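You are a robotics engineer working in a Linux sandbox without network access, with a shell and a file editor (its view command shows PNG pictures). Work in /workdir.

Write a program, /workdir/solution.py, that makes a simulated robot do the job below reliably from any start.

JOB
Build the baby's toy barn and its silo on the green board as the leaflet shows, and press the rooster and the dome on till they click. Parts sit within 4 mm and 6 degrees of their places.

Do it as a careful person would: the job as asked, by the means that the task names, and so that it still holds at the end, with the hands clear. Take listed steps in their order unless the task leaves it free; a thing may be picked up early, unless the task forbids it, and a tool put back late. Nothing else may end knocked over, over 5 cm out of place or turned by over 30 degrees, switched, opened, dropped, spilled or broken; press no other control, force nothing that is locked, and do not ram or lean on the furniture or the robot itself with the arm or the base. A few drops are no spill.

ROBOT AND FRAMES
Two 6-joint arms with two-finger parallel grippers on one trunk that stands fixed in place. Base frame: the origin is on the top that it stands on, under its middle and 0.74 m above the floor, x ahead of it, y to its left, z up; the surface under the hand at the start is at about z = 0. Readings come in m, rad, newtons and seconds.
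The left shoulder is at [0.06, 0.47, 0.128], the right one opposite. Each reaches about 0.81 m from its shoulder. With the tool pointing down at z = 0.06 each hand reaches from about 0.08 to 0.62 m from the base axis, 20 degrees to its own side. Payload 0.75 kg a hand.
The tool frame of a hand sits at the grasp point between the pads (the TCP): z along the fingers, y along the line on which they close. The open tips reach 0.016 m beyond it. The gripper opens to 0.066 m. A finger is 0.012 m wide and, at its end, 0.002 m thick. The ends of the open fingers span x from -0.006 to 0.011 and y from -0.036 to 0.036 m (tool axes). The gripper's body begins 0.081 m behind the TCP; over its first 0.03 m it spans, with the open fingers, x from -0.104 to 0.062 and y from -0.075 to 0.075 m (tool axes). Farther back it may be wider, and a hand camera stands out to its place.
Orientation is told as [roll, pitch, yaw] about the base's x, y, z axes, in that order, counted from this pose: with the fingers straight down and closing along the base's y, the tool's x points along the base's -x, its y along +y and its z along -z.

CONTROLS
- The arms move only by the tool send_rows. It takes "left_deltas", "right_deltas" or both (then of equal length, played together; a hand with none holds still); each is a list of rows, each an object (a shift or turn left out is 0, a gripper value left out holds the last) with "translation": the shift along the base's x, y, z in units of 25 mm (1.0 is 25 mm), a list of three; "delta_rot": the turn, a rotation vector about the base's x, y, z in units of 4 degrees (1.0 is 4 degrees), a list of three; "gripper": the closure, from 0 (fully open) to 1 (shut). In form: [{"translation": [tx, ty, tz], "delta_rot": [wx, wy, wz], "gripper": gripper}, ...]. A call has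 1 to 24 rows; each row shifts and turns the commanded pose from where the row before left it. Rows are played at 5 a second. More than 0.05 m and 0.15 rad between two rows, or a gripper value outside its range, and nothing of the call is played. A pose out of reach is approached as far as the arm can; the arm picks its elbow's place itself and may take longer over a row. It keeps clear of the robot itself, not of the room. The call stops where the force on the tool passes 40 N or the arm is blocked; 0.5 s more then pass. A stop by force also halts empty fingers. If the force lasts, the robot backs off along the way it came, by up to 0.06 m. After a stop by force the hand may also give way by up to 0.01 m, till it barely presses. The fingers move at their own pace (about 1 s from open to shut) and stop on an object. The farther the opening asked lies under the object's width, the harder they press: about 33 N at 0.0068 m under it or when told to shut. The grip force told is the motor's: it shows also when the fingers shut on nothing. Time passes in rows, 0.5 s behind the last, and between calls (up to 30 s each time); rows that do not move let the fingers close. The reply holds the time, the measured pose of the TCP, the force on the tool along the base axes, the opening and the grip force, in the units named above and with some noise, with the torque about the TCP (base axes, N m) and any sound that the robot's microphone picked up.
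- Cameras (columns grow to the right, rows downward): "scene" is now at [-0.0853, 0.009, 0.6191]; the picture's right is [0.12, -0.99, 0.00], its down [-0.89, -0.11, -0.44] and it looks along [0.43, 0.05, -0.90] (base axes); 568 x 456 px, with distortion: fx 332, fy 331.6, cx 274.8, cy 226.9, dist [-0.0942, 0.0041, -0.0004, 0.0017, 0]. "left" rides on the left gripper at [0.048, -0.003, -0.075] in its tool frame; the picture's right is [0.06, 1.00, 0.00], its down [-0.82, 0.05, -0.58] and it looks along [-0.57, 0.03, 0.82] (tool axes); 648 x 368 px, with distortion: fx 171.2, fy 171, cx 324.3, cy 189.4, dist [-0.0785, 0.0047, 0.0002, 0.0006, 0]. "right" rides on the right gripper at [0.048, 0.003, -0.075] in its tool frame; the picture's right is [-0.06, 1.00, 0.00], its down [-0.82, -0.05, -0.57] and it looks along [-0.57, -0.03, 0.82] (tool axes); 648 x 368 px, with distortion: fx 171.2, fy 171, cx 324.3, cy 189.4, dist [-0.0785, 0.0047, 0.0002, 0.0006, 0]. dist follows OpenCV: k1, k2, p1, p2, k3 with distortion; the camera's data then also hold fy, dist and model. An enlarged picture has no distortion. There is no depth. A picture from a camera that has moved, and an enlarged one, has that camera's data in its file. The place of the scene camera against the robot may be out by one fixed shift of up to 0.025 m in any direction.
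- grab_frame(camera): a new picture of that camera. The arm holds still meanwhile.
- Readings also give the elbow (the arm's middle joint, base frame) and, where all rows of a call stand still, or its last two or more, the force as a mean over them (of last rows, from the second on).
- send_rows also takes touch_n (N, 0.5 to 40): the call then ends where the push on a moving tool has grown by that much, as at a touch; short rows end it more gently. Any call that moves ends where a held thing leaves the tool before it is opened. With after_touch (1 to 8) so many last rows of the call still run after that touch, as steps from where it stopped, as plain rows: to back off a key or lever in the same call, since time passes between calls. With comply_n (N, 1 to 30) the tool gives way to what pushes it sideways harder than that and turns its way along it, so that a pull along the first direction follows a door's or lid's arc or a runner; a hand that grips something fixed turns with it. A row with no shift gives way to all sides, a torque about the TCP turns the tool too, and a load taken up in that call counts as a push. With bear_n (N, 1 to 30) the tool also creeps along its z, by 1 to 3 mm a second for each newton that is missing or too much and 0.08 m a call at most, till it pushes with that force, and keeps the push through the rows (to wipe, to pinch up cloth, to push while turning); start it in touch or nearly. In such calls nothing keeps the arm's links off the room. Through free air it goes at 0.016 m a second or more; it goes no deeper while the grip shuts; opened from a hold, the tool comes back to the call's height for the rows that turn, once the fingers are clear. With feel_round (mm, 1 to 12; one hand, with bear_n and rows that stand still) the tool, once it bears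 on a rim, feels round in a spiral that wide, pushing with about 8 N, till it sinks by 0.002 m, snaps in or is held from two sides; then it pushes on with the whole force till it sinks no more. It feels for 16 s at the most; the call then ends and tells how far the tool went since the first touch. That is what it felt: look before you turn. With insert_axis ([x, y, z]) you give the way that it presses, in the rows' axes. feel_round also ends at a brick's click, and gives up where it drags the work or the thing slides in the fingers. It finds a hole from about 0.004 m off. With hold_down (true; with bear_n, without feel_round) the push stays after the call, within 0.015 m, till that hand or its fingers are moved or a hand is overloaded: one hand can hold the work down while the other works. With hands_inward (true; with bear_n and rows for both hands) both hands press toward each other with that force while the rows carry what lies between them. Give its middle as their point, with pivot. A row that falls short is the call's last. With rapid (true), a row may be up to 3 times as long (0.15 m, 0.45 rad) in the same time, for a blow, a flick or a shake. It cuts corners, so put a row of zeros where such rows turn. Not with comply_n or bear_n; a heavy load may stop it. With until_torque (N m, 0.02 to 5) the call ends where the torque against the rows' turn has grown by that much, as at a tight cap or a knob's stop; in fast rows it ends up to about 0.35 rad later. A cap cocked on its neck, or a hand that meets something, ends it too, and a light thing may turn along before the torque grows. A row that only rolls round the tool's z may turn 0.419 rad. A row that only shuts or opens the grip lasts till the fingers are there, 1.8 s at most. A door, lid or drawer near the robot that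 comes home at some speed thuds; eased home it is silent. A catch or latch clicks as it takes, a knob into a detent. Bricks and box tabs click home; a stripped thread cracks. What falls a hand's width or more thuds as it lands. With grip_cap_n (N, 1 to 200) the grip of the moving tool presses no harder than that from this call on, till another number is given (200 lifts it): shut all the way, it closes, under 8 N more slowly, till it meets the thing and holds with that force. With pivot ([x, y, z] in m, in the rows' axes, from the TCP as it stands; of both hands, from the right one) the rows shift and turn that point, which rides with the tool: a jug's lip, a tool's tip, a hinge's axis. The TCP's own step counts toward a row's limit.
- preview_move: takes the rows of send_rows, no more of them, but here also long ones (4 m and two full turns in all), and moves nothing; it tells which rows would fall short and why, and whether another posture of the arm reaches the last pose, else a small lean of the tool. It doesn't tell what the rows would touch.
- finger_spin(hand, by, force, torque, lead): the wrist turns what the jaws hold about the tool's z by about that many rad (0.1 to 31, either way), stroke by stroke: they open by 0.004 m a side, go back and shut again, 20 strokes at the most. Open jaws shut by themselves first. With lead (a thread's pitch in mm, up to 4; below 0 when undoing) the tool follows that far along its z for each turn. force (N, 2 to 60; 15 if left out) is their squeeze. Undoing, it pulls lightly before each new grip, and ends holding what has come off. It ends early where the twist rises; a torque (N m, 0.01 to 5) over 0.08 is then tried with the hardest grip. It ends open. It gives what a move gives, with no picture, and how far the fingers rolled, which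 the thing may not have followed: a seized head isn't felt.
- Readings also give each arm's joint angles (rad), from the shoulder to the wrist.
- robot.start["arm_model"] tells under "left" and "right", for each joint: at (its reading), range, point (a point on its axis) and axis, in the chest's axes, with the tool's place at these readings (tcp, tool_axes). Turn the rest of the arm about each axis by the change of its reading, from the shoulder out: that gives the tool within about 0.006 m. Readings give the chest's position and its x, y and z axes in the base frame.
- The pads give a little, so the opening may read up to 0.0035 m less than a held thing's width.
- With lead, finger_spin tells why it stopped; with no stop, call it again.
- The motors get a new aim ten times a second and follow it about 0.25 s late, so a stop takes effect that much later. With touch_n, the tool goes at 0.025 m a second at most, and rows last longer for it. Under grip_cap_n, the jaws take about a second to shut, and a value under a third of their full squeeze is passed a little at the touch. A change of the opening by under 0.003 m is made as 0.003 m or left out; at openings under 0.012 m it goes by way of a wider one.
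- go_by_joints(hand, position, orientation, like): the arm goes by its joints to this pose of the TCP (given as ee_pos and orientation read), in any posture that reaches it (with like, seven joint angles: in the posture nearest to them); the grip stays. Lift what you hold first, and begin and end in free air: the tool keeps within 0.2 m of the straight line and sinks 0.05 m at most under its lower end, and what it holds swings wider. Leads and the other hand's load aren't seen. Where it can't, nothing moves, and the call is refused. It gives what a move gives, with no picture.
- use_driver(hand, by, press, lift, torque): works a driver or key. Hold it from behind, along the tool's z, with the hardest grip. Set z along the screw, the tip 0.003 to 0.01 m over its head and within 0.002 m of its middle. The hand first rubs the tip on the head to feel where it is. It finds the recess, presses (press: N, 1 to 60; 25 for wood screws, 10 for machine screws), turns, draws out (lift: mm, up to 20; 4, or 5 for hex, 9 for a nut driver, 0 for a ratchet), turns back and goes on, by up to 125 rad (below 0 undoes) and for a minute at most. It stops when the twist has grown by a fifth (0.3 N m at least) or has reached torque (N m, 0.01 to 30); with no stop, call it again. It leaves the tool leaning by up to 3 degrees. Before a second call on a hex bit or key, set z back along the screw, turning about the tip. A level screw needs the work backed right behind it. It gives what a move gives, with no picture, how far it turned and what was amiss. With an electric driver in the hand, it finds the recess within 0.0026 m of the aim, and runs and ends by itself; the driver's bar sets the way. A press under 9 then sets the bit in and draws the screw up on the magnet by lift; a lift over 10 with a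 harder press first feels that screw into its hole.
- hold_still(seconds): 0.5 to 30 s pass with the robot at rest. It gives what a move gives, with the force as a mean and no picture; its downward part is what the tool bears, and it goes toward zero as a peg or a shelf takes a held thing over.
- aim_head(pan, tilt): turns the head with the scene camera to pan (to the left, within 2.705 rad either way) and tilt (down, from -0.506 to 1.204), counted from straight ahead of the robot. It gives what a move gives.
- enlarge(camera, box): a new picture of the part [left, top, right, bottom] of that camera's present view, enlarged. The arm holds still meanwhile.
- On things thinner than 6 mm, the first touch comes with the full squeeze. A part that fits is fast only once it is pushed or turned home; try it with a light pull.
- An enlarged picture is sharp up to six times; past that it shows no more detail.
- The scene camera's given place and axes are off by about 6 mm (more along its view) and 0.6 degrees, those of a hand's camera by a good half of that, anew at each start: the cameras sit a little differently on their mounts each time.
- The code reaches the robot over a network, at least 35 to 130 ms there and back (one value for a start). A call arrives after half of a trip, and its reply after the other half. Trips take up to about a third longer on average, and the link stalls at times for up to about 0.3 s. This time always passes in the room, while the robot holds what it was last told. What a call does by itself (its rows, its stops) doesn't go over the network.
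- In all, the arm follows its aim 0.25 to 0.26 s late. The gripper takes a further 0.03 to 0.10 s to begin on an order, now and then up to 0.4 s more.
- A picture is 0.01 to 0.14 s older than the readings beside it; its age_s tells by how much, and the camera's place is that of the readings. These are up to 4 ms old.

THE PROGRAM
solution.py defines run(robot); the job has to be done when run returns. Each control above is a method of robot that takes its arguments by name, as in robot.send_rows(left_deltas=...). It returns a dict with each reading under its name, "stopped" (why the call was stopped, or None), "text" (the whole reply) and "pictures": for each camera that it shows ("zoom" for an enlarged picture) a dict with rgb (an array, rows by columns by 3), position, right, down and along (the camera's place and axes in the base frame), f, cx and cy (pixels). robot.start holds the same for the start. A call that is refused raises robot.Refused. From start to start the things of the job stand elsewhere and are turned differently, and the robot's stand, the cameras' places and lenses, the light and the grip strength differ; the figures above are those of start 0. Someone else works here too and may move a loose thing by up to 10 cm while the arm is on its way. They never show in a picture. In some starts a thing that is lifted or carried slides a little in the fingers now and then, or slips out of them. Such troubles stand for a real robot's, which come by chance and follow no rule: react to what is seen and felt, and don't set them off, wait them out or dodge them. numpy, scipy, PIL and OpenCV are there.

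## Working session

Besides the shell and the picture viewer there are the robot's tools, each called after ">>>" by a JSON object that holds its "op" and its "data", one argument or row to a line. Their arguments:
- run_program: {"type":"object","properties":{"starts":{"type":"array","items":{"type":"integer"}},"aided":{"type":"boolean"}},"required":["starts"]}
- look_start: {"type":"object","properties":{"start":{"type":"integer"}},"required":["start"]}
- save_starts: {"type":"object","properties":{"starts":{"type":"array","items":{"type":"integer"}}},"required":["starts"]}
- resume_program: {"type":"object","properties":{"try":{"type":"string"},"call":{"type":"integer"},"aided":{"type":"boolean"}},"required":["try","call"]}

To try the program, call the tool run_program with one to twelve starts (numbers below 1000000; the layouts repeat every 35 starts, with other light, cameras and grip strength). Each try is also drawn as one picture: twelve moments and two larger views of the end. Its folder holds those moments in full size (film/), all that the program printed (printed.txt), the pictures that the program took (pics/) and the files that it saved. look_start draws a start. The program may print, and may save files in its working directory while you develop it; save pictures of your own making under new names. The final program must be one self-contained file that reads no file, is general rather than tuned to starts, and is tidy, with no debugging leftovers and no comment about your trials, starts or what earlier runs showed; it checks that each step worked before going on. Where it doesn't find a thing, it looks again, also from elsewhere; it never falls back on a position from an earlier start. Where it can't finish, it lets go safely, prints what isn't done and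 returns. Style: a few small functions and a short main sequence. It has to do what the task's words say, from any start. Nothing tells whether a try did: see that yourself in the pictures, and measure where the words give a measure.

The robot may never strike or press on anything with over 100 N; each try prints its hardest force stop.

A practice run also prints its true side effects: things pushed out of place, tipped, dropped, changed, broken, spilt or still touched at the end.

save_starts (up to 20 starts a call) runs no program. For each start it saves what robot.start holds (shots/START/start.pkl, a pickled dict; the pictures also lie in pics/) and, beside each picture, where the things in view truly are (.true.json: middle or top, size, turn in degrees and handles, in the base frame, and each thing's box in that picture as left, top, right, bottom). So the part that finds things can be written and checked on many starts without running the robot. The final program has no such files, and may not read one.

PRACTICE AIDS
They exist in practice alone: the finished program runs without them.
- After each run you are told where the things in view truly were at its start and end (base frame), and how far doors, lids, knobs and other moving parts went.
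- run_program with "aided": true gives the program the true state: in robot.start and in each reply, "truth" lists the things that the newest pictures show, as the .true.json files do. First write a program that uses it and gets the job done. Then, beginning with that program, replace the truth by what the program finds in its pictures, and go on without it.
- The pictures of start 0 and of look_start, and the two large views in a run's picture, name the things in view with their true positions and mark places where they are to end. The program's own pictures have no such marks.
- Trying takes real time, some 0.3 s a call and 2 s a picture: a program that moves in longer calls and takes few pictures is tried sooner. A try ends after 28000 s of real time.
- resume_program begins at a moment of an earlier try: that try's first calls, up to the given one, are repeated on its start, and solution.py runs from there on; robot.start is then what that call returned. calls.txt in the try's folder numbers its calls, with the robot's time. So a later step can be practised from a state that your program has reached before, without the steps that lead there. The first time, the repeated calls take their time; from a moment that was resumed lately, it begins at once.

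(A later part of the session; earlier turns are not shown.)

```bash
cd /workdir && ls && ls dev runs | head -120 && wc -l dev/p[0-9]*.py solution.py && cat dev/mk.sh dev/mkd.sh dev/mkf.sh
```

```text
__pycache__
bak
dev
dev_bak1
dev_bak2
pics
runs
shots
solution.py
start0
view
dev:
b6.pkl
bundle.py
cal29.pkl
cal29b.pkl
ck.py
colstats.py
far.py
g1.py
g2.py
g3.py
g4.py
guard.pkl
kin.py
lib.py
mk.sh
mkd.sh
mkf.sh
models.py
mont.py
p1_geometry.py
p2_models.py
p3_vision.py
p4_arm.py
p5_plan.py
p6_bench.py
p7_job.py
raw.py
rp.py
sheet.py
stat.py
sup.py
t1.py
t2.py
t3.py
t4.py
t5.py
t6.py
t7.py
t8.py
t9.py
u1.py
u10.py
u11.py
u12.py
u13.py
u2.py
u3.py
u4.py
u5.py
u6.py
u7.py
u8.py
u9.py
v1.py
v2.py
v3.py
v4.py
v5.py
v6.py
v7.py
x_cal.py
x_debug.py
x_fault.py
x_fric.py
x_guard.py
x_press.py
x_pulse.py
x_short.py
x_survey.py

runs:
002_start1
004_start3
005_start3
006_start3
007_start29
008_start29
009_start29
010_start29
011_start29
011_start6
012_start29
013_start29
014_start29
015_start29
016_start29
017_start29
018_start0
018_start1
018_start2
018_start4
019_start1
019_start3
020_start1
020_start2
020_start4
020_start9
021_start1
022_start1
022_start2
022_start4
023_start1
023_start42
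023_start48
023_start49
023_start51
023_start56
023_start59
023_start60
023_start61
023_start65
023_start66
023_start69
024_start4
024_start69
025_start40
025_start43
025_start45
025_start46
   202 dev/p1_geometry.py
   166 dev/p2_models.py
   252 dev/p3_vision.py
   285 dev/p4_arm.py
   288 dev/p5_plan.py
   345 dev/p6_bench.py
   527 dev/p7_job.py
  2215 solution.py
  4280 total
#!/bin/bash
# mk.sh [extra files]: solution.py = p*.py + extras; without extras the note(...) lines are left out
cd /workdir
if [ $# -eq 0 ]; then cat dev/p[0-9]*.py | grep -v '^ *note(' > solution.py; else cat dev/p[0-9]*.py "$@" > solution.py; fi
python3 -m py_compile solution.py && wc -l solution.py
#!/bin/bash
# mkd.sh [checkpoint.pkl|-] [last step] [extra files]: solution.py with debugging, optionally resuming from a checkpoint
cd /workdir; echo > /tmp/ck.py
if [ -n "$1" ] && [ "$1" != "-" ]; then echo "CK='$(base64 -w0 $1)'" >> /tmp/ck.py; python3 -c "import pickle;print('resume at call',pickle.load(open('$1','rb'))['n'])"; fi
[ -n "$2" ] && echo "ONLY=$2" >> /tmp/ck.py
shift; shift
dev/mk.sh "$@" /tmp/ck.py dev/x_debug.py
#!/bin/bash
# mkf.sh 'python settings': debug build with injected drops
cd /workdir; echo "$1" > /tmp/ck.py; dev/mk.sh /tmp/ck.py dev/x_debug.py dev/x_fault.py
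```

```bash
cd /workdir && cat dev/p1_geometry.py dev/p2_models.py
```

```text
"""Builds the toy barn and its silo on the green board, in the leaflet's order.

Every part has an edge model. The models are fitted to the pictures of the head and hand
cameras, which gives the true poses of hands, parts and places; the arms are steered by those.
"""
import itertools
from collections import namedtuple
from operator import attrgetter

import cv2
import numpy as np
from scipy.linalg import block_diag
from scipy.spatial import ConvexHull
from scipy.spatial.transform import Rotation

MM, DEG = 0.001, np.pi / 180
X, Y, Z = np.eye(3)
RANDOM = np.random.default_rng(0)


# ---------------------------------------------------------------- poses

def unit(v):
    return v / np.maximum(np.linalg.norm(v, axis=-1, keepdims=True), 1e-12)


def pose(place=(0, 0, 0), axes=np.eye(3)):
    T = np.zeros(np.broadcast_shapes(np.shape(place)[:-1], np.shape(axes)[:-2]) + (4, 4))
    T[..., :3, :3], T[..., :3, 3], T[..., 3, 3] = axes, place, 1
    return T


def about(axis, angles):
    """The poses turned by these angles about an axis."""
    cross, angles = np.cross(np.eye(3), axis), np.asarray(angles)[..., None, None]
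    return pose(axes=np.eye(3) + np.sin(angles) * cross + (1 - np.cos(angles)) * (cross @ cross))


def turn(rotvec):
    return pose(axes=Rotation.from_rotvec(rotvec).as_matrix())


def inverse(T):
    return np.linalg.inv(T)


def carry(T, points):
    return points @ T[..., :3, :3].swapaxes(-1, -2) + (T[:3, 3] if T.ndim == 2 else T[..., None, :3, 3])


def moved(T, step):
    """T shifted by step[:3] and turned about its own origin by step[3:]."""
    return pose(T[:3, 3] + step[:3], turn(step[3:])[:3, :3] @ T[:3, :3])


def gap(goal, T):
    """The step that moves T to the goal."""
    return np.r_[goal[:3, 3] - T[:3, 3], Rotation.from_matrix(goal[:3, :3] @ T[:3, :3].T).as_rotvec()]


def raised(T, height):
    return pose(np.multiply.outer(height, Z)) @ T


def best_of(choices):
    """Of several choices, each of which begins with its score, the one that scores highest."""
    return max(choices, key=lambda choice: choice[0])


def heading(T):
    return np.arctan2(T[1, 0], T[0, 0])


def spread(shift, angle):
    """A covariance from the uncertainty of a shift (mm) and of a turn (degrees), each per axis or for all."""
    return np.diag(np.r_[np.broadcast_to(shift, 3) * MM, np.broadcast_to(angle, 3) * DEG] ** 2)


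def play(frame, pivot, shift, angle):
    """The covariance of a frame that may shift and turn this much in the axes of a pivot, and about it."""
    axes = pivot[:3, :3]
    lever = np.block([[axes, np.cross(axes.T, frame.place - pivot[:3, 3]).T], [np.zeros((3, 3)), axes]])
    return lever @ spread(shift, angle) @ lever.T


# ---------------------------------------------------------------- shapes (drawn in mm, kept in m)

GREEN, RED, WHITE, GREY, BLUE, SLATE, YELLOW, GOLD, WOOD, BLACK = range(10)


def box(low, high):
    return np.array(list(itertools.product(*zip(low, high))), float)


def ring(radius, z, count=12):
    angles = np.arange(count) * 2 * np.pi / count
    return np.c_[radius * np.cos(angles), radius * np.sin(angles), np.full(count, z)]


class Shape:
    """Points along a thing's edges, each with its two faces' normals, and convex blocks that fill the thing."""

    def __init__(self, spacing=3.0):
        self.spacing = spacing
        self.edges = np.zeros((0, 13))      # point, two normals, two colours, rounding, is it sharp
        self.blocks = []                    # the planes of each block
        self.corners = []                   # the corners of each block

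    def add(self, points, first, second, colour, beyond=None, rounding=0.0, sharp=True):
        facts = [colour, colour if beyond is None else beyond, rounding * MM, sharp]
        columns = [points * MM, unit(np.array(first, float)), unit(np.array(second, float)), facts]
        rows = np.hstack([np.broadcast_to(c, (len(points), np.shape(c)[-1])) for c in columns])
        self.edges = np.vstack([self.edges, rows])

    def edge(self, a, b, first, second, colour, spacing=None, **more):
        count = max(2, round(np.linalg.norm(b - a) / (spacing or self.spacing)))
        self.add(a + np.outer((np.arange(count) + 0.5) / count, b - a), first, second, colour, **more)

    def block(self, corners):
        corners = np.array(corners, float) * MM
        hull = ConvexHull(corners)
        self.blocks.append(np.unique(hull.equations.round(6), axis=0))
        self.corners.append(corners[hull.vertices])

    def prism(self, outline, low, high, colour, axes=np.eye(3), **more):
        """The edges of an anticlockwise outline drawn out from low to high along the last of the axes."""
        outline = np.array(outline, float)
        sides = np.roll(outline, -1, 0) - outline
        normals = unit(np.c_[sides[:, 1], -sides[:, 0]]) @ axes[:2]
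        bottom, top = (outline @ axes[:2] + level * axes[2] for level in (low, high))
        for i in range(len(outline)):
            j = (i + 1) % len(outline)
            self.edge(bottom[i], bottom[j], -axes[2], normals[i], colour, **more)
            self.edge(top[i], top[j], axes[2], normals[i], colour, **more)
            if sides[i, 0] * sides[j, 1] > sides[i, 1] * sides[j, 0]:
                self.edge(bottom[j], top[j], normals[i], normals[j], colour, **more)

    def cuboid(self, low, high, colour, **more):
        (a, b, c), (d, e, f) = low, high
        self.prism([(a, b), (d, b), (d, e), (a, e)], c, f, colour, **more)
        self.block(box(low, high))

    def lathe(self, profile, colour, centre=(0, 0, 0), count=60):
        """A turned shape; the profile lists (radius, height) upward along the outside."""
        profile = np.array(profile, float)
        sides = np.diff(profile, axis=0)
        normals = unit(np.c_[sides[:, 1], -sides[:, 0]])
        half = turn(np.pi / count * Z)[:3, :3]
        for i, normal in enumerate(normals):
            steps = max(1, round(np.linalg.norm(sides[i]) / min(self.spacing, 2)))
            faces = ring(*normal, count)
            for k in range(steps if abs(normal[0]) > 0.01 else 0):
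                radius, z = profile[i] + sides[i] * (k + 0.5) / steps
                self.add(ring(radius, z, count) + centre, faces @ half, faces @ half.T, colour, sharp=False)
            if i:
                many = int(np.clip(2 * np.pi * profile[i, 0] / self.spacing, 20, count))
                self.add(ring(*profile[i], many) + centre, ring(*normals[i - 1], many), ring(*normal, many),
                         colour, sharp=normals[i - 1] @ normal < 0.5)

    def paint(self, outline, normal, colour, beyond):
        """The border of a patch of colour; it runs anticlockwise about the face's normal."""
        outline = np.array(outline, float)
        for a, b in zip(outline, np.roll(outline, -1, 0)):
            out = 0.02 * unit(np.cross(b - a, normal))
            self.edge(a, b, normal - out, normal + out, colour, beyond=beyond)


class Frame:
    """A pose that may ride on another one, with the shape of the thing that is there."""

    haunts = ()     # the frames at which the thing may well turn up if it is lost
    missed = ()     # the places at which it was thought to be, and then was not seen

    def __init__(self, T, parent=None, shape=None, name=""):
        self.T, self.parent, self.shape, self.name = T, parent, shape, name

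    @property
    def world(self):
        return self.T if self.parent is None else self.parent.world @ self.T

    @world.setter
    def world(self, T):
        self.T = T if self.parent is None else inverse(self.parent.world) @ T

    @property
    def place(self):
        return self.world[:3, 3]

    def attach(self, parent):
        world, self.parent = self.world, parent
        self.world = world

    @property
    def corners(self):
        return carry(self.world, np.vstack(self.shape.corners))

    @property
    def root(self):
        return self if self.parent is None else self.parent.root

    def rides_on(self, other):
        return self is other or (self.parent is not None and self.parent.rides_on(other))


# ---------------------------------------------------------------- the toy

ACROSS_Y, ACROSS_X = np.array([X, Z, -Y]), np.array([Y, Z, X])
SOCKETS = [(-110, 48), (-110, -48), (30, 48), (30, -48)]
PEG, PEG_TOP = np.array([100, 0, 0]) * MM, 130 * MM
BASES, BASE_TOP = ("board", "stand", "holder"), 22 * MM     # the flat things that others stand in, and their height


def board_shape():
    shape = Shape(5)
    shape.prism([(-145, -80), (145, -80), (145, 80), (-145, 80)], 2.6, 22, GREEN)
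    shape.block(box((-145, -80, 0), (145, 80, 20)))
    for (x, y), (out, along) in itertools.product(SOCKETS, ((X, Y), (Y, X), (-X, Y), (-Y, X))):
        middle = np.array([x, y, 20.6]) + 10.5 * out
        shape.edge(middle - 10.5 * along, middle + 10.5 * along, Z - out, -out, GREEN, spacing=1.5)
    shape.spacing = 2
    shape.lathe([(5, 22), (5, 129), (4, 130), (0, 130)], WOOD, PEG / MM, 24)
    shape.block(np.vstack([ring(5, 22), ring(5, 130)]) + PEG / MM)
    return shape


def post_shape():
    shape, outline = Shape(3), []
    for quarter in range(4):
        spin = turn(quarter * 90 * DEG * Z)
        outline += [spin[:2, :2] @ p for p in [(5.2, -3.55), (5.2, 3.55), (10, 3.55), (10, 10), (3.55, 10)]]
        shape.block(carry(spin, box((3.55, 3.55, 0), (10, 10, 99))))
    shape.block(box((-5.2, -5.2, 0), (5.2, 5.2, 99)))
    shape.prism(outline, 0, 99, WHITE, rounding=1.0)
    return shape


def holder_shape():
    shape = Shape(5)
    shape.cuboid((-35, -110, 0), (35, 110, 19), WOOD)
    return shape


def wall_shape(half, windows):
    shape = Shape(3)
    shape.prism([(-half, 0), (half, 0), (half, 84), (-half, 84)], -3, 3, RED, ACROSS_Y, rounding=0.8)
    if windows:
        shape.block(box((-half, -3, 0), (half, 3, 84)))
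        frames = [(x - 13, x + 13, 35.6, 64.1) for x in windows]
    else:
        doorway = (abs(shape.edges[:, 0]) < 31 * MM) & (shape.edges[:, 2] < MM)
        shape.edges = shape.edges[~doorway]
        for low, high in (((-half, -3, 0), (-25, 3, 84)), ((25, -3, 0), (half, 3, 84)), ((-25, -3, 58), (25, 3, 84))):
            shape.block(box(low, high))
        frames = [(-31.2, 31.2, 0, 64.2)]
    for a, b, low, high in frames:
        outline = np.array([(a, -3.3, low), (b, -3.3, low), (b, -3.3, high), (a, -3.3, high)])
        shape.paint(outline, -Y, WHITE, RED)
        shape.paint(outline * (-1, -1, 1), Y, WHITE, RED)
    shape.edges = shape.edges[(shape.edges[:, 9] == RED) | (shape.edges[:, 2] > MM / 2)]
    return shape


def stand_shape():
    shape = Shape(6)
    shape.cuboid((-70, -97, 0), (70, 97, 8), WOOD)
    for slot, side in itertools.product((-75, -25, 25, 75), (-12, 4)):
        shape.cuboid((-70, slot + side, 8), (70, slot + side + 8, 22), WOOD)
    return shape


def roof_shape():
    shape = Shape(4)
    gable = [(-64.7, 0), (64.7, 0), (64.7, 6), (42, 42), (0, 60), (-42, 42), (-64.7, 6)]
    shape.prism(gable, -87, 87, GREY, ACROSS_X)
    shape.block([(x, y, z) for x in (-87, 87) for y, z in gable])
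    shape.edges[shape.edges[:, 2] < MM / 10, 9:11] = WHITE
    shape.spacing = 2
    shape.cuboid((-15, -15, 50), (15, 15, 86), WHITE, rounding=1.0)
    shape.spacing = 1
    shape.lathe([(2.8, 86), (2.8, 96.4), (2.2, 97), (0, 97)], WOOD, count=24)
    shape.block(np.vstack([ring(2.8, 86, 6), ring(2.8, 97, 6)]))
    return shape


def rooster_shape():
    shape = Shape(1.5)
    body = [(-5.8, 17.2), (5.3, 17.2), (13, 23), (14.4, 30.3), (14.5, 44), (11.3, 46.8), (8, 44), (5.9, 34),
            (-7.3, 33.5), (-11, 44), (-18, 46.7), (-23.5, 42), (-23.7, 33.4)]
    shape.prism(body, -2.5, 2.5, GOLD, ACROSS_Y, rounding=0.3)
    for piece in ((0, 1, 2, 3, 7, 8), (3, 4, 5, 6, 7), (0, 8, 9, 10, 11, 12)):
        shape.block([(body[i][0], y, body[i][1]) for i in piece for y in (-2.5, 2.5)])
    shape.prism([(14.4, 45.4), (15.2, 49.6), (11.4, 51.5), (6.6, 49.8), (8.4, 45.4)], -2, 2, RED, ACROSS_Y)
    shape.lathe([(9 - 1e-3, 0), (9, 0), (9, 12), (4, 18.5)], GOLD, count=40)
    shape.block(np.vstack([ring(9, 0), ring(9, 12), ring(4, 18.5)]))
    return shape


def drum_shape():
    shape = Shape(3)
    shape.lathe([(0, 0), (23.8, 0), (25, 1.2), (25, 46.8), (23.8, 48), (6.6, 48), (5.4, 45)], SLATE)
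    for stripe, side in itertools.product((12, 36), (1, -1)):
        shape.add(ring(25.2, stripe + side, 30), ring(1, -0.02 * side, 30), ring(1, 0.02 * side, 30), WHITE, BLUE)
    shape.block(np.vstack([ring(25, 0.5, 16), ring(25, 43, 16), ring(22, 47.5, 16)]))
    return shape


def dome_shape():
    shape, angles = Shape(3), np.linspace(0, np.pi / 2, 16)
    profile = [(0, 0), (26, 0)] + list(zip(26 * np.cos(angles), 13 + 21 * np.sin(angles)))
    shape.lathe(profile, WHITE, count=90)
    shape.block(np.vstack([ring(*profile[i]) for i in (1, 2, 6, 10, 14)]))
    return shape


def finger_shape(side):
    """One finger in the tool's axes, with its pad at y = 0."""
    shape, mirror = Shape(1.5), np.array([1, side, 1])
    front, back = np.array([7.8, 0, 16]), np.array([-2.1, 0, 16])
    ridge, spine = np.array([2.04, 4.32, -10]), np.array([-3.54, 1, -10])
    for a, b, first, second in ((front, back, Z, -Y),
                                (front + 2 * Y, front + 2 * Y + 2 * ridge, np.cross(ridge, Y), np.cross(X, ridge)),
                                (back, back + 3 * spine, np.cross(Y, spine), np.cross(spine, X))):
        shape.edge(a * mirror, b * mirror, first * mirror, second * mirror, BLACK)
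    tip = [front, back, front + 2 * Y, back + 2 * Y]
    shape.block(np.array(tip + [(22, 5, -45), (22, 29, -45), (-24, 5, -45), (-24, 20, -45)]) * mirror)
    shape.block(box((-26, 5, -81), (30, 42, -40)) * mirror)
    return shape


def leaflet_shape():
    shape = Shape(10)
    slope = np.array([X, [0, 0.454, 0.891], [0, -0.891, 0.454]])
    shape.prism([(-210, 0), (210, 0), (210, 297), (-210, 297)], -1, 0, WHITE, slope)
    shape.block([(x, y, z) for x in (-210, 210) for y, z in ((0, 0), (135, 265), (193, 0))])
    return shape


def carton_shape():
    """The box of animals, with a margin. It is known by the red band along its foot."""
    shape, outline = Shape(), np.array([(-100, 0, 0), (100, 0, 0), (100, 0, 36), (-100, 0, 36)])
    for a, b in zip(outline, np.roll(outline, -1, 0)):
        out = unit(np.cross(b - a, -Y))
        shape.edge(a, b, -Y, Y + 0.02 * out, RED, spacing=np.linalg.norm(b - a) / 20)
    shape.block(box((-110, 0, 0), (110, 100, 145)))
    return shape


def fixtures_shape():
    """The wall behind the table and the camera mast, in the base frame."""
    shape = Shape()
    shape.block(box((780, -900, 0), (900, 900, 900)))
    shape.block(np.vstack([box((-40, -35, 0), (35, 35, 0)), box((-170, -40, 700), (-50, 40, 700))]))
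    shape.block(np.vstack([ring(60, 0, 8), ring(50, 30, 8)]))
    return shape


def foot_shape():
    """The room round an arm's foot that the robot keeps its hands out of, from the shoulder."""
    shape = Shape()
    shape.block(np.vstack([ring(107, z, 20) for z in (-128, -42)]) + (7, 0, 0))
    shape.block(np.vstack([ring(48, z) for z in (-128, 28)]))
    return shape


SHAPES = {"leaflet": leaflet_shape(), "carton": carton_shape(), "holder": holder_shape(), "stand": stand_shape(),
          "board": board_shape(), "post": post_shape(), "window wall": wall_shape(64.3, (-25.85, 25.85)),
          "end wall": wall_shape(42.3, (0,)), "door wall": wall_shape(64.3, ()), "roof": roof_shape(),
          "rooster": rooster_shape(), "drum": drum_shape(), "dome": dome_shape()}
```

```bash
cd /workdir && cat dev/p3_vision.py
```

```text
# ---------------------------------------------------------------- pictures

def ramp(value, none, full):
    return np.clip((value - none) / (full - none), 0, 1)


class View:
    """An undistorted picture: what colours it shows where, and the frame of its camera."""

    def __init__(self, picture, camera):
        self.camera, self.rgb = camera, picture["rgb"]
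        self.f, self.centre = picture["f"], np.array([picture["cx"], picture["cy"]]) - 0.5
        self.size = np.array(self.rgb.shape[1::-1])
        logs = np.log(cv2.GaussianBlur(self.rgb.astype(np.float32), (0, 0), 0.8) + 6)
        light, red, blue = logs.mean(2), logs[..., 0] - logs[..., 1], logs[..., 2] - logs[..., 1]
        self.tones = np.dstack([light, red, blue])
        plain = ramp(blue, -0.36, -0.24) * ramp(blue, 0.2, 0.1) * ramp(red, 0.26, 0.17) * ramp(red, -0.22, -0.12)
        self.colours = np.dstack([
            ramp(red, -0.02, -0.16) * ramp(blue, -0.1, -0.22),
            ramp(red, 0.5, 0.75),
            plain * ramp(light, 3.9, 4.3),
            plain * ramp(light, 3.5, 3.85) * ramp(light, 5.0, 4.8) * ramp(blue, -0.24, -0.12),
            ramp(blue, 0.08, 0.2) * ramp(red, -0.06, -0.18),
            ramp(blue, -0.24, -0.08) * ramp(red, 0.02, -0.1),
            ramp(blue, -0.8, -1.0) * ramp(red, 0.6, 0.45) * ramp(red, 0.0, 0.1),
            ramp(blue + 1.5 * red, -0.15, -0.35) * ramp(red, 0.0, 0.1),
            ramp(blue, -0.3, -0.5) * ramp(red, 0.6, 0.45) * ramp(red, 0.0, 0.12),
            ramp(light, 4.25, 3.95) * ramp(red, 0.6, 0.45)]).astype(np.float32)

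    def project(self, points):
        local = carry(inverse(self.camera.world), points)
        depth = np.maximum(local[..., 2:], 1e-3)
        return local[..., :2] / depth * self.f + self.centre, depth[..., 0]

    def covers(self, pixels, margin=4):
        return np.all((pixels > margin) & (pixels < self.size - 1 - margin), axis=-1)

    def point_at(self, pixel, height):
        """Where the ray through a pixel meets a level plane."""
        T = self.camera.world
        ray = T[:3, :3] @ np.r_[(np.array(pixel) - self.centre) / self.f, 1]
        return T[:3, 3] + ray * (height - T[2, 3]) / ray[2]


def hidden(eye, points, frame, margin):
    """Which points lie behind or in the blocks of a frame, when those are grown by a margin."""
    back = inverse(frame.world)
    eye, points = carry(back, eye), carry(back, points)
    result = np.zeros(len(points), bool)
    for planes in frame.shape.blocks:
        start = planes[:, :3] @ eye + planes[:, 3] - margin
        end = points @ planes[:, :3].T + planes[:, 3] - margin
        crossing = start / np.where(abs(start - end) < 1e-12, 1e-12, start - end)
        enter = np.where((start > 0) & (end <= 0), crossing, 0).max(1)
        leave = np.where((start <= 0) & (end > 0), crossing, 1).min(1)
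        result |= (enter < leave) & ~((start > 0) & (end > 0)).any(1) & (start.max() > 0)
    return result


class Trace:
    """The edge points of one thing that a view should show."""

    def __init__(self, view, thing, others):
        self.view, self.thing = view, thing
        T, eye, edges = thing.world, view.camera.place, thing.shape.edges
        rays = unit(edges[:, :3] - carry(inverse(T), eye))
        facing = -np.c_[(edges[:, 3:6] * rays).sum(1), (edges[:, 6:9] * rays).sum(1)]
        outline = (facing > 0).sum(1) == 1
        keep = outline | ((facing.min(1) > 0.12) & (edges[:, 12] > 0))
        edges, facing, outline = edges[keep], facing[keep], outline[keep]
        first, second = edges[:, 3:6], edges[:, 6:9]
        across = unit(second * abs(facing[:, :1]) + np.where(outline, 1, -1)[:, None] * first * abs(facing[:, 1:]))
        bulge = np.where(outline[:, None], across, unit(first + second))
        inset = (first + second) / (1.001 + (first * second).sum(1, keepdims=True))
        points = carry(T, edges[:, :3] + edges[:, 11:12] * (bulge - inset))
        pixels, depth = view.project(points)
        keep = view.covers(pixels) & (depth > 0.02)
        for other in [thing] + [o for o in others if o is not thing]:
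            if keep.any():
                keep[keep] = ~hidden(eye, points[keep], other, (-0.7 if other is thing else 0.5) * MM)
        self.points, self.pixels, self.depth, self.outline = points[keep], pixels[keep], depth[keep], outline[keep]
        self.scale = view.f * MM / self.depth       # pixels to the millimetre
        self.normals = unit(across[keep] @ T[:3, :3].T @ view.camera.world[:3, :2])
        self.inner, self.outer = edges[keep, 9:11].astype(int).T
        upward = (first - second)[keep] @ T[2, :3]
        self.shading = np.where(~self.outline & (abs(upward) > 0.6), np.sign(upward), 0)

    def motion(self, frame):
        """How each point's pixel moves with a step of the frame."""
        sign = int(self.thing.rides_on(frame)) - int(self.view.camera.rides_on(frame))
        if not sign:
            return np.zeros((len(self.points), 2, 6))
        axes = self.view.camera.world[:3, :3].T
        slopes = ((self.pixels - self.view.centre) / self.view.f)[:, :, None]
        shift = (axes[:2] - slopes * axes[2]) * (sign * self.view.f / self.depth)[:, None, None]
        return np.concatenate([shift, np.cross((self.points - frame.place)[:, None], shift)], axis=2)

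    def flaws(self):
        """The errors (pixels) that all points may share: a shift of the picture, and a swelling of the outline."""
        return np.c_[0.2 * self.normals, self.outline * np.hypot(0.35, 0.1 * self.scale)]

    def agreement(self, pixels, reach, chosen=slice(None)):
        """From 0 to 1: how much the picture at these pixels looks like each point's edge."""
        view, step = self.view, self.normals[chosen] * reach
        (u, v), (s, t) = (np.moveaxis(np.clip(np.rint(p), 0, view.size - 1).astype(int), -1, 0)
                          for p in (pixels - step, pixels + step))
        change = view.tones[v, u] - view.tones[t, s]
        contrast = np.linalg.norm(change, axis=-1)
        inside, outside = view.colours[v, u, self.inner[chosen]], view.colours[t, s, self.outer[chosen]]
        likeness = inside * np.where(self.outline[chosen], 1 - 0.4 * outside, outside)
        return likeness * contrast / (contrast + 0.12) * (change[..., 0] * self.shading[chosen] >= 0)

    def offsets(self, reach):
        """How far along its normal each point's edge is found (pixels), and how clear it is."""
        steps = np.arange(-reach - 1, reach + 1.01, 0.5)
        line = self.pixels[:, None] + steps[:, None] * self.normals[:, None]
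        along = self.normals[:, None, ::-1] * [-1, 1]
        tones = sum(cv2.remap(self.view.tones, (line + k * along).astype(np.float32), None, cv2.INTER_LINEAR,
                              borderMode=cv2.BORDER_REPLICATE) for k in (-1.5, 0, 1.5)) / 3
        slope = np.linalg.norm(np.gradient(np.exp(tones[..., :1] - 4.6) * (1 + tones * [0, 1, 1]), axis=1), axis=-1)
        peak = np.pad((slope[:, 1:-1] > slope[:, :-2]) & (slope[:, 1:-1] >= slope[:, 2:]), ((0, 0), (1, 1)))
        clear = self.agreement(line.swapaxes(0, 1), 2.0).T * peak * (slope > 0.008)
        best = np.clip((clear * np.exp(-0.5 * (steps / reach) ** 2)).argmax(1), 1, len(steps) - 2)
        rows = np.arange(len(best))
        before, here, after = (slope[rows, best + k] for k in (-1, 0, 1))
        fine = np.clip(0.5 * (before - after) / np.minimum(before - 2 * here + after, -1e-9), -1, 1)
        return steps[best] + 0.5 * fine, clear[rows, best] * (clear[rows, best] > 0.15)


def traces_of(views, things, others):
    traces = [Trace(view, thing, others) for view in views for thing in things]
    return [trace for trace in traces if len(trace.points) >= 4]


def search(views, things, others, frame, prior, rounds=7, tries=300):
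    """Moves a frame, within its uncertainty, to where the things' edges agree best with the pictures."""
    traces = [t for t in traces_of(views, things, others) if t.motion(frame).any()]
    if not traces:
        return 0.0
    share = min(1.0, 400 / sum(len(t.points) for t in traces))
    picks = [RANDOM.permutation(len(t.points))[:int(len(t.points) * share) + 1] for t in traces]
    motions = [t.motion(frame)[pick] for t, pick in zip(traces, picks)]
    mean, covariance, weight = np.zeros(6), prior * 1.5, np.linalg.inv(prior)
    for _ in range(rounds):
        steps = np.vstack([mean, RANDOM.multivariate_normal(mean, covariance, tries, method="eigh")])
        scores = []
        for trace, pick, motion in zip(traces, picks, motions):
            shifts = (motion @ steps.T).transpose(2, 0, 1)
            reach = np.clip(0.5 * (shifts * trace.normals[pick]).sum(2).std(0), 1.5, 12)[:, None]
            scores.append(trace.agreement(trace.pixels[pick] + shifts, reach, pick))
        score = np.hstack(scores).mean(1) - 0.002 * ((steps @ weight) * steps).sum(1)
        best = steps[np.argsort(-score)[:tries // 12]]
        mean, covariance = best.mean(0), 0.75 * np.cov(best.T) + 0.25 * covariance
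    if score.max() > 0.12:
        frame.world = moved(frame.world, mean)
    return score.max()


def refine(views, things, others, priors, anchors=None, reaches=(5, 3, 2, 2)):
    """Fits the frames in priors (frame: covariance) to the edges nearby; gives their covariances."""
    anchors = anchors or {frame: frame.T for frame in priors}
    for reach in reaches:
        traces = traces_of(views, things, others)
        if not traces:
            return priors
        misses, clear = np.hstack([trace.offsets(reach) for trace in traces])
        weights = clear / (1 + np.hstack([0.3 * trace.scale for trace in traces]) ** 2)
        rows = np.vstack([np.hstack([np.einsum("ni,nij->nj", t.normals, t.motion(f)) for f in priors]) for t in traces])
        rows = np.hstack([rows, block_diag(*[trace.flaws() for trace in traces])])
        belief = block_diag(*map(np.linalg.inv, priors.values()), np.eye(3 * len(traces)))
        pulls = [gap(anchors[f] if f.parent is None else f.parent.world @ anchors[f], f.world) for f in priors]
        pull, step = belief @ np.hstack(pulls + [np.zeros(3 * len(traces))]), np.zeros(len(belief))
        for scale in (1.0, 0.6, 0.4, 0.4):
            trust = weights / (1 + ((misses - rows @ step) / (scale * reach)) ** 2) ** 2
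            information = rows.T @ (rows * trust[:, None]) + belief
            step = np.linalg.solve(information, rows.T @ (trust * misses) + pull)
        for i, frame in enumerate(priors):
            frame.world = moved(frame.world, step[6 * i:6 * i + 6])
    covariance = np.linalg.inv(information)
    return {frame: covariance[6 * i:6 * i + 6, 6 * i:6 * i + 6] for i, frame in enumerate(priors)}


def support(views, thing, others):
    """The share of a thing's visible edge points that the pictures bear out, and their number."""
    found = [np.zeros(0, bool)]
    for trace in traces_of(views, [thing], others):
        offsets, clear = trace.offsets(3)
        found.append((clear > 0) & (abs(offsets) < 1 + 0.4 * trace.scale))
    found = np.concatenate(found)
    return found.sum() / max(len(found), 1), len(found)


def silhouette(view, things, scale=1.0):
    """A mask of where the things lie in a view."""
    mask = np.zeros(np.rint(view.size[::-1] * scale).astype(int), np.uint8)
    for thing in things:
        for corners in thing.shape.corners:
            pixels, depth = view.project(carry(thing.world, corners))
            if depth.min() > 0.02:
                cv2.fillConvexPoly(mask, cv2.convexHull(np.rint((pixels + 0.5) * scale - 0.5).astype(np.int32)), 1)
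    return mask


def guesses(view, root, members, colour, rests, known, bases):
    """Poses of a frame at rest at which its members cover a patch of their colour, the likeliest first.

    The known things don't count as patches. The frame rests on the table, or on one of the bases.
    """
    patch = view.colours[..., colour] * (1 - cv2.dilate(silhouette(view, known), np.ones((3, 3), np.uint8)))
    _, _, facts, centres = cv2.connectedComponentsWithStats((patch > 0.5).astype(np.uint8))
    root.world = np.eye(4)
    corners = np.vstack([member.corners for member in members])
    middle, size = (corners.min(0) + corners.max(0)) / 2, np.linalg.norm(np.ptp(corners, axis=0))
    places, found = [], []
    for blob in 1 + np.argsort(-facts[1:, cv2.CC_STAT_AREA])[:40]:
        place = view.point_at(centres[blob], middle[2])
        span = size * view.f / view.project(place)[1]
        if (len(places) == 5 or facts[blob, cv2.CC_STAT_AREA] < (span / 12) ** 2 or not on_table(place)
                or any(np.linalg.norm(place - other) < size / 3 for other in places)):
            continue
        places.append(place)
        scale = min(1.0, 60 / span)
        small = cv2.resize(patch, np.rint(view.size * scale).astype(int), interpolation=cv2.INTER_AREA)
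        for rest in rests:
            above = view.point_at(centres[blob], carry(rest, middle)[2] + BASE_TOP)
            if any(hidden(above, above[None] * [1, 1, 0], base, 0)[0] for base in bases):
                rest = raised(rest, BASE_TOP)
            height = carry(rest, middle)[2]
            centre = view.point_at(centres[blob], height)
            root.world = pose(centre - carry(rest, middle)) @ rest
            mask = silhouette(view, members, scale)
            if mask.sum() > 8:
                score, shift = best_shift(small, mask, int(span * scale / 2))
                found.append((score, pose(view.point_at(centres[blob] + shift / scale, height) - centre) @ root.world))
    return [T for score, T in sorted(found, key=lambda guess: -guess[0]) if score > 0.15]


def best_shift(patch, mask, reach):
    """The shift of a mask by which it covers the patch best and its surroundings least, and how well."""
    mask, patch = np.pad(mask, reach + 3), np.pad(patch, reach + 3)
    band = cv2.dilate(mask, np.ones((7, 7), np.uint8))
    x, y, w, h = cv2.boundingRect(band)
    kernel = (mask / mask.sum() - 0.8 * (band - mask) / (band - mask).sum())[y:y + h, x:x + w].astype(np.float32)
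    scores = cv2.matchTemplate(patch[y - reach:y + h + reach, x - reach:x + w + reach], kernel, cv2.TM_CCORR)
    _, score, _, place = cv2.minMaxLoc(scores)
    return score, np.array(place) - reach


def on_table(place):
    return -0.06 < place[0] < 0.78 and abs(place[1]) < 0.76
```

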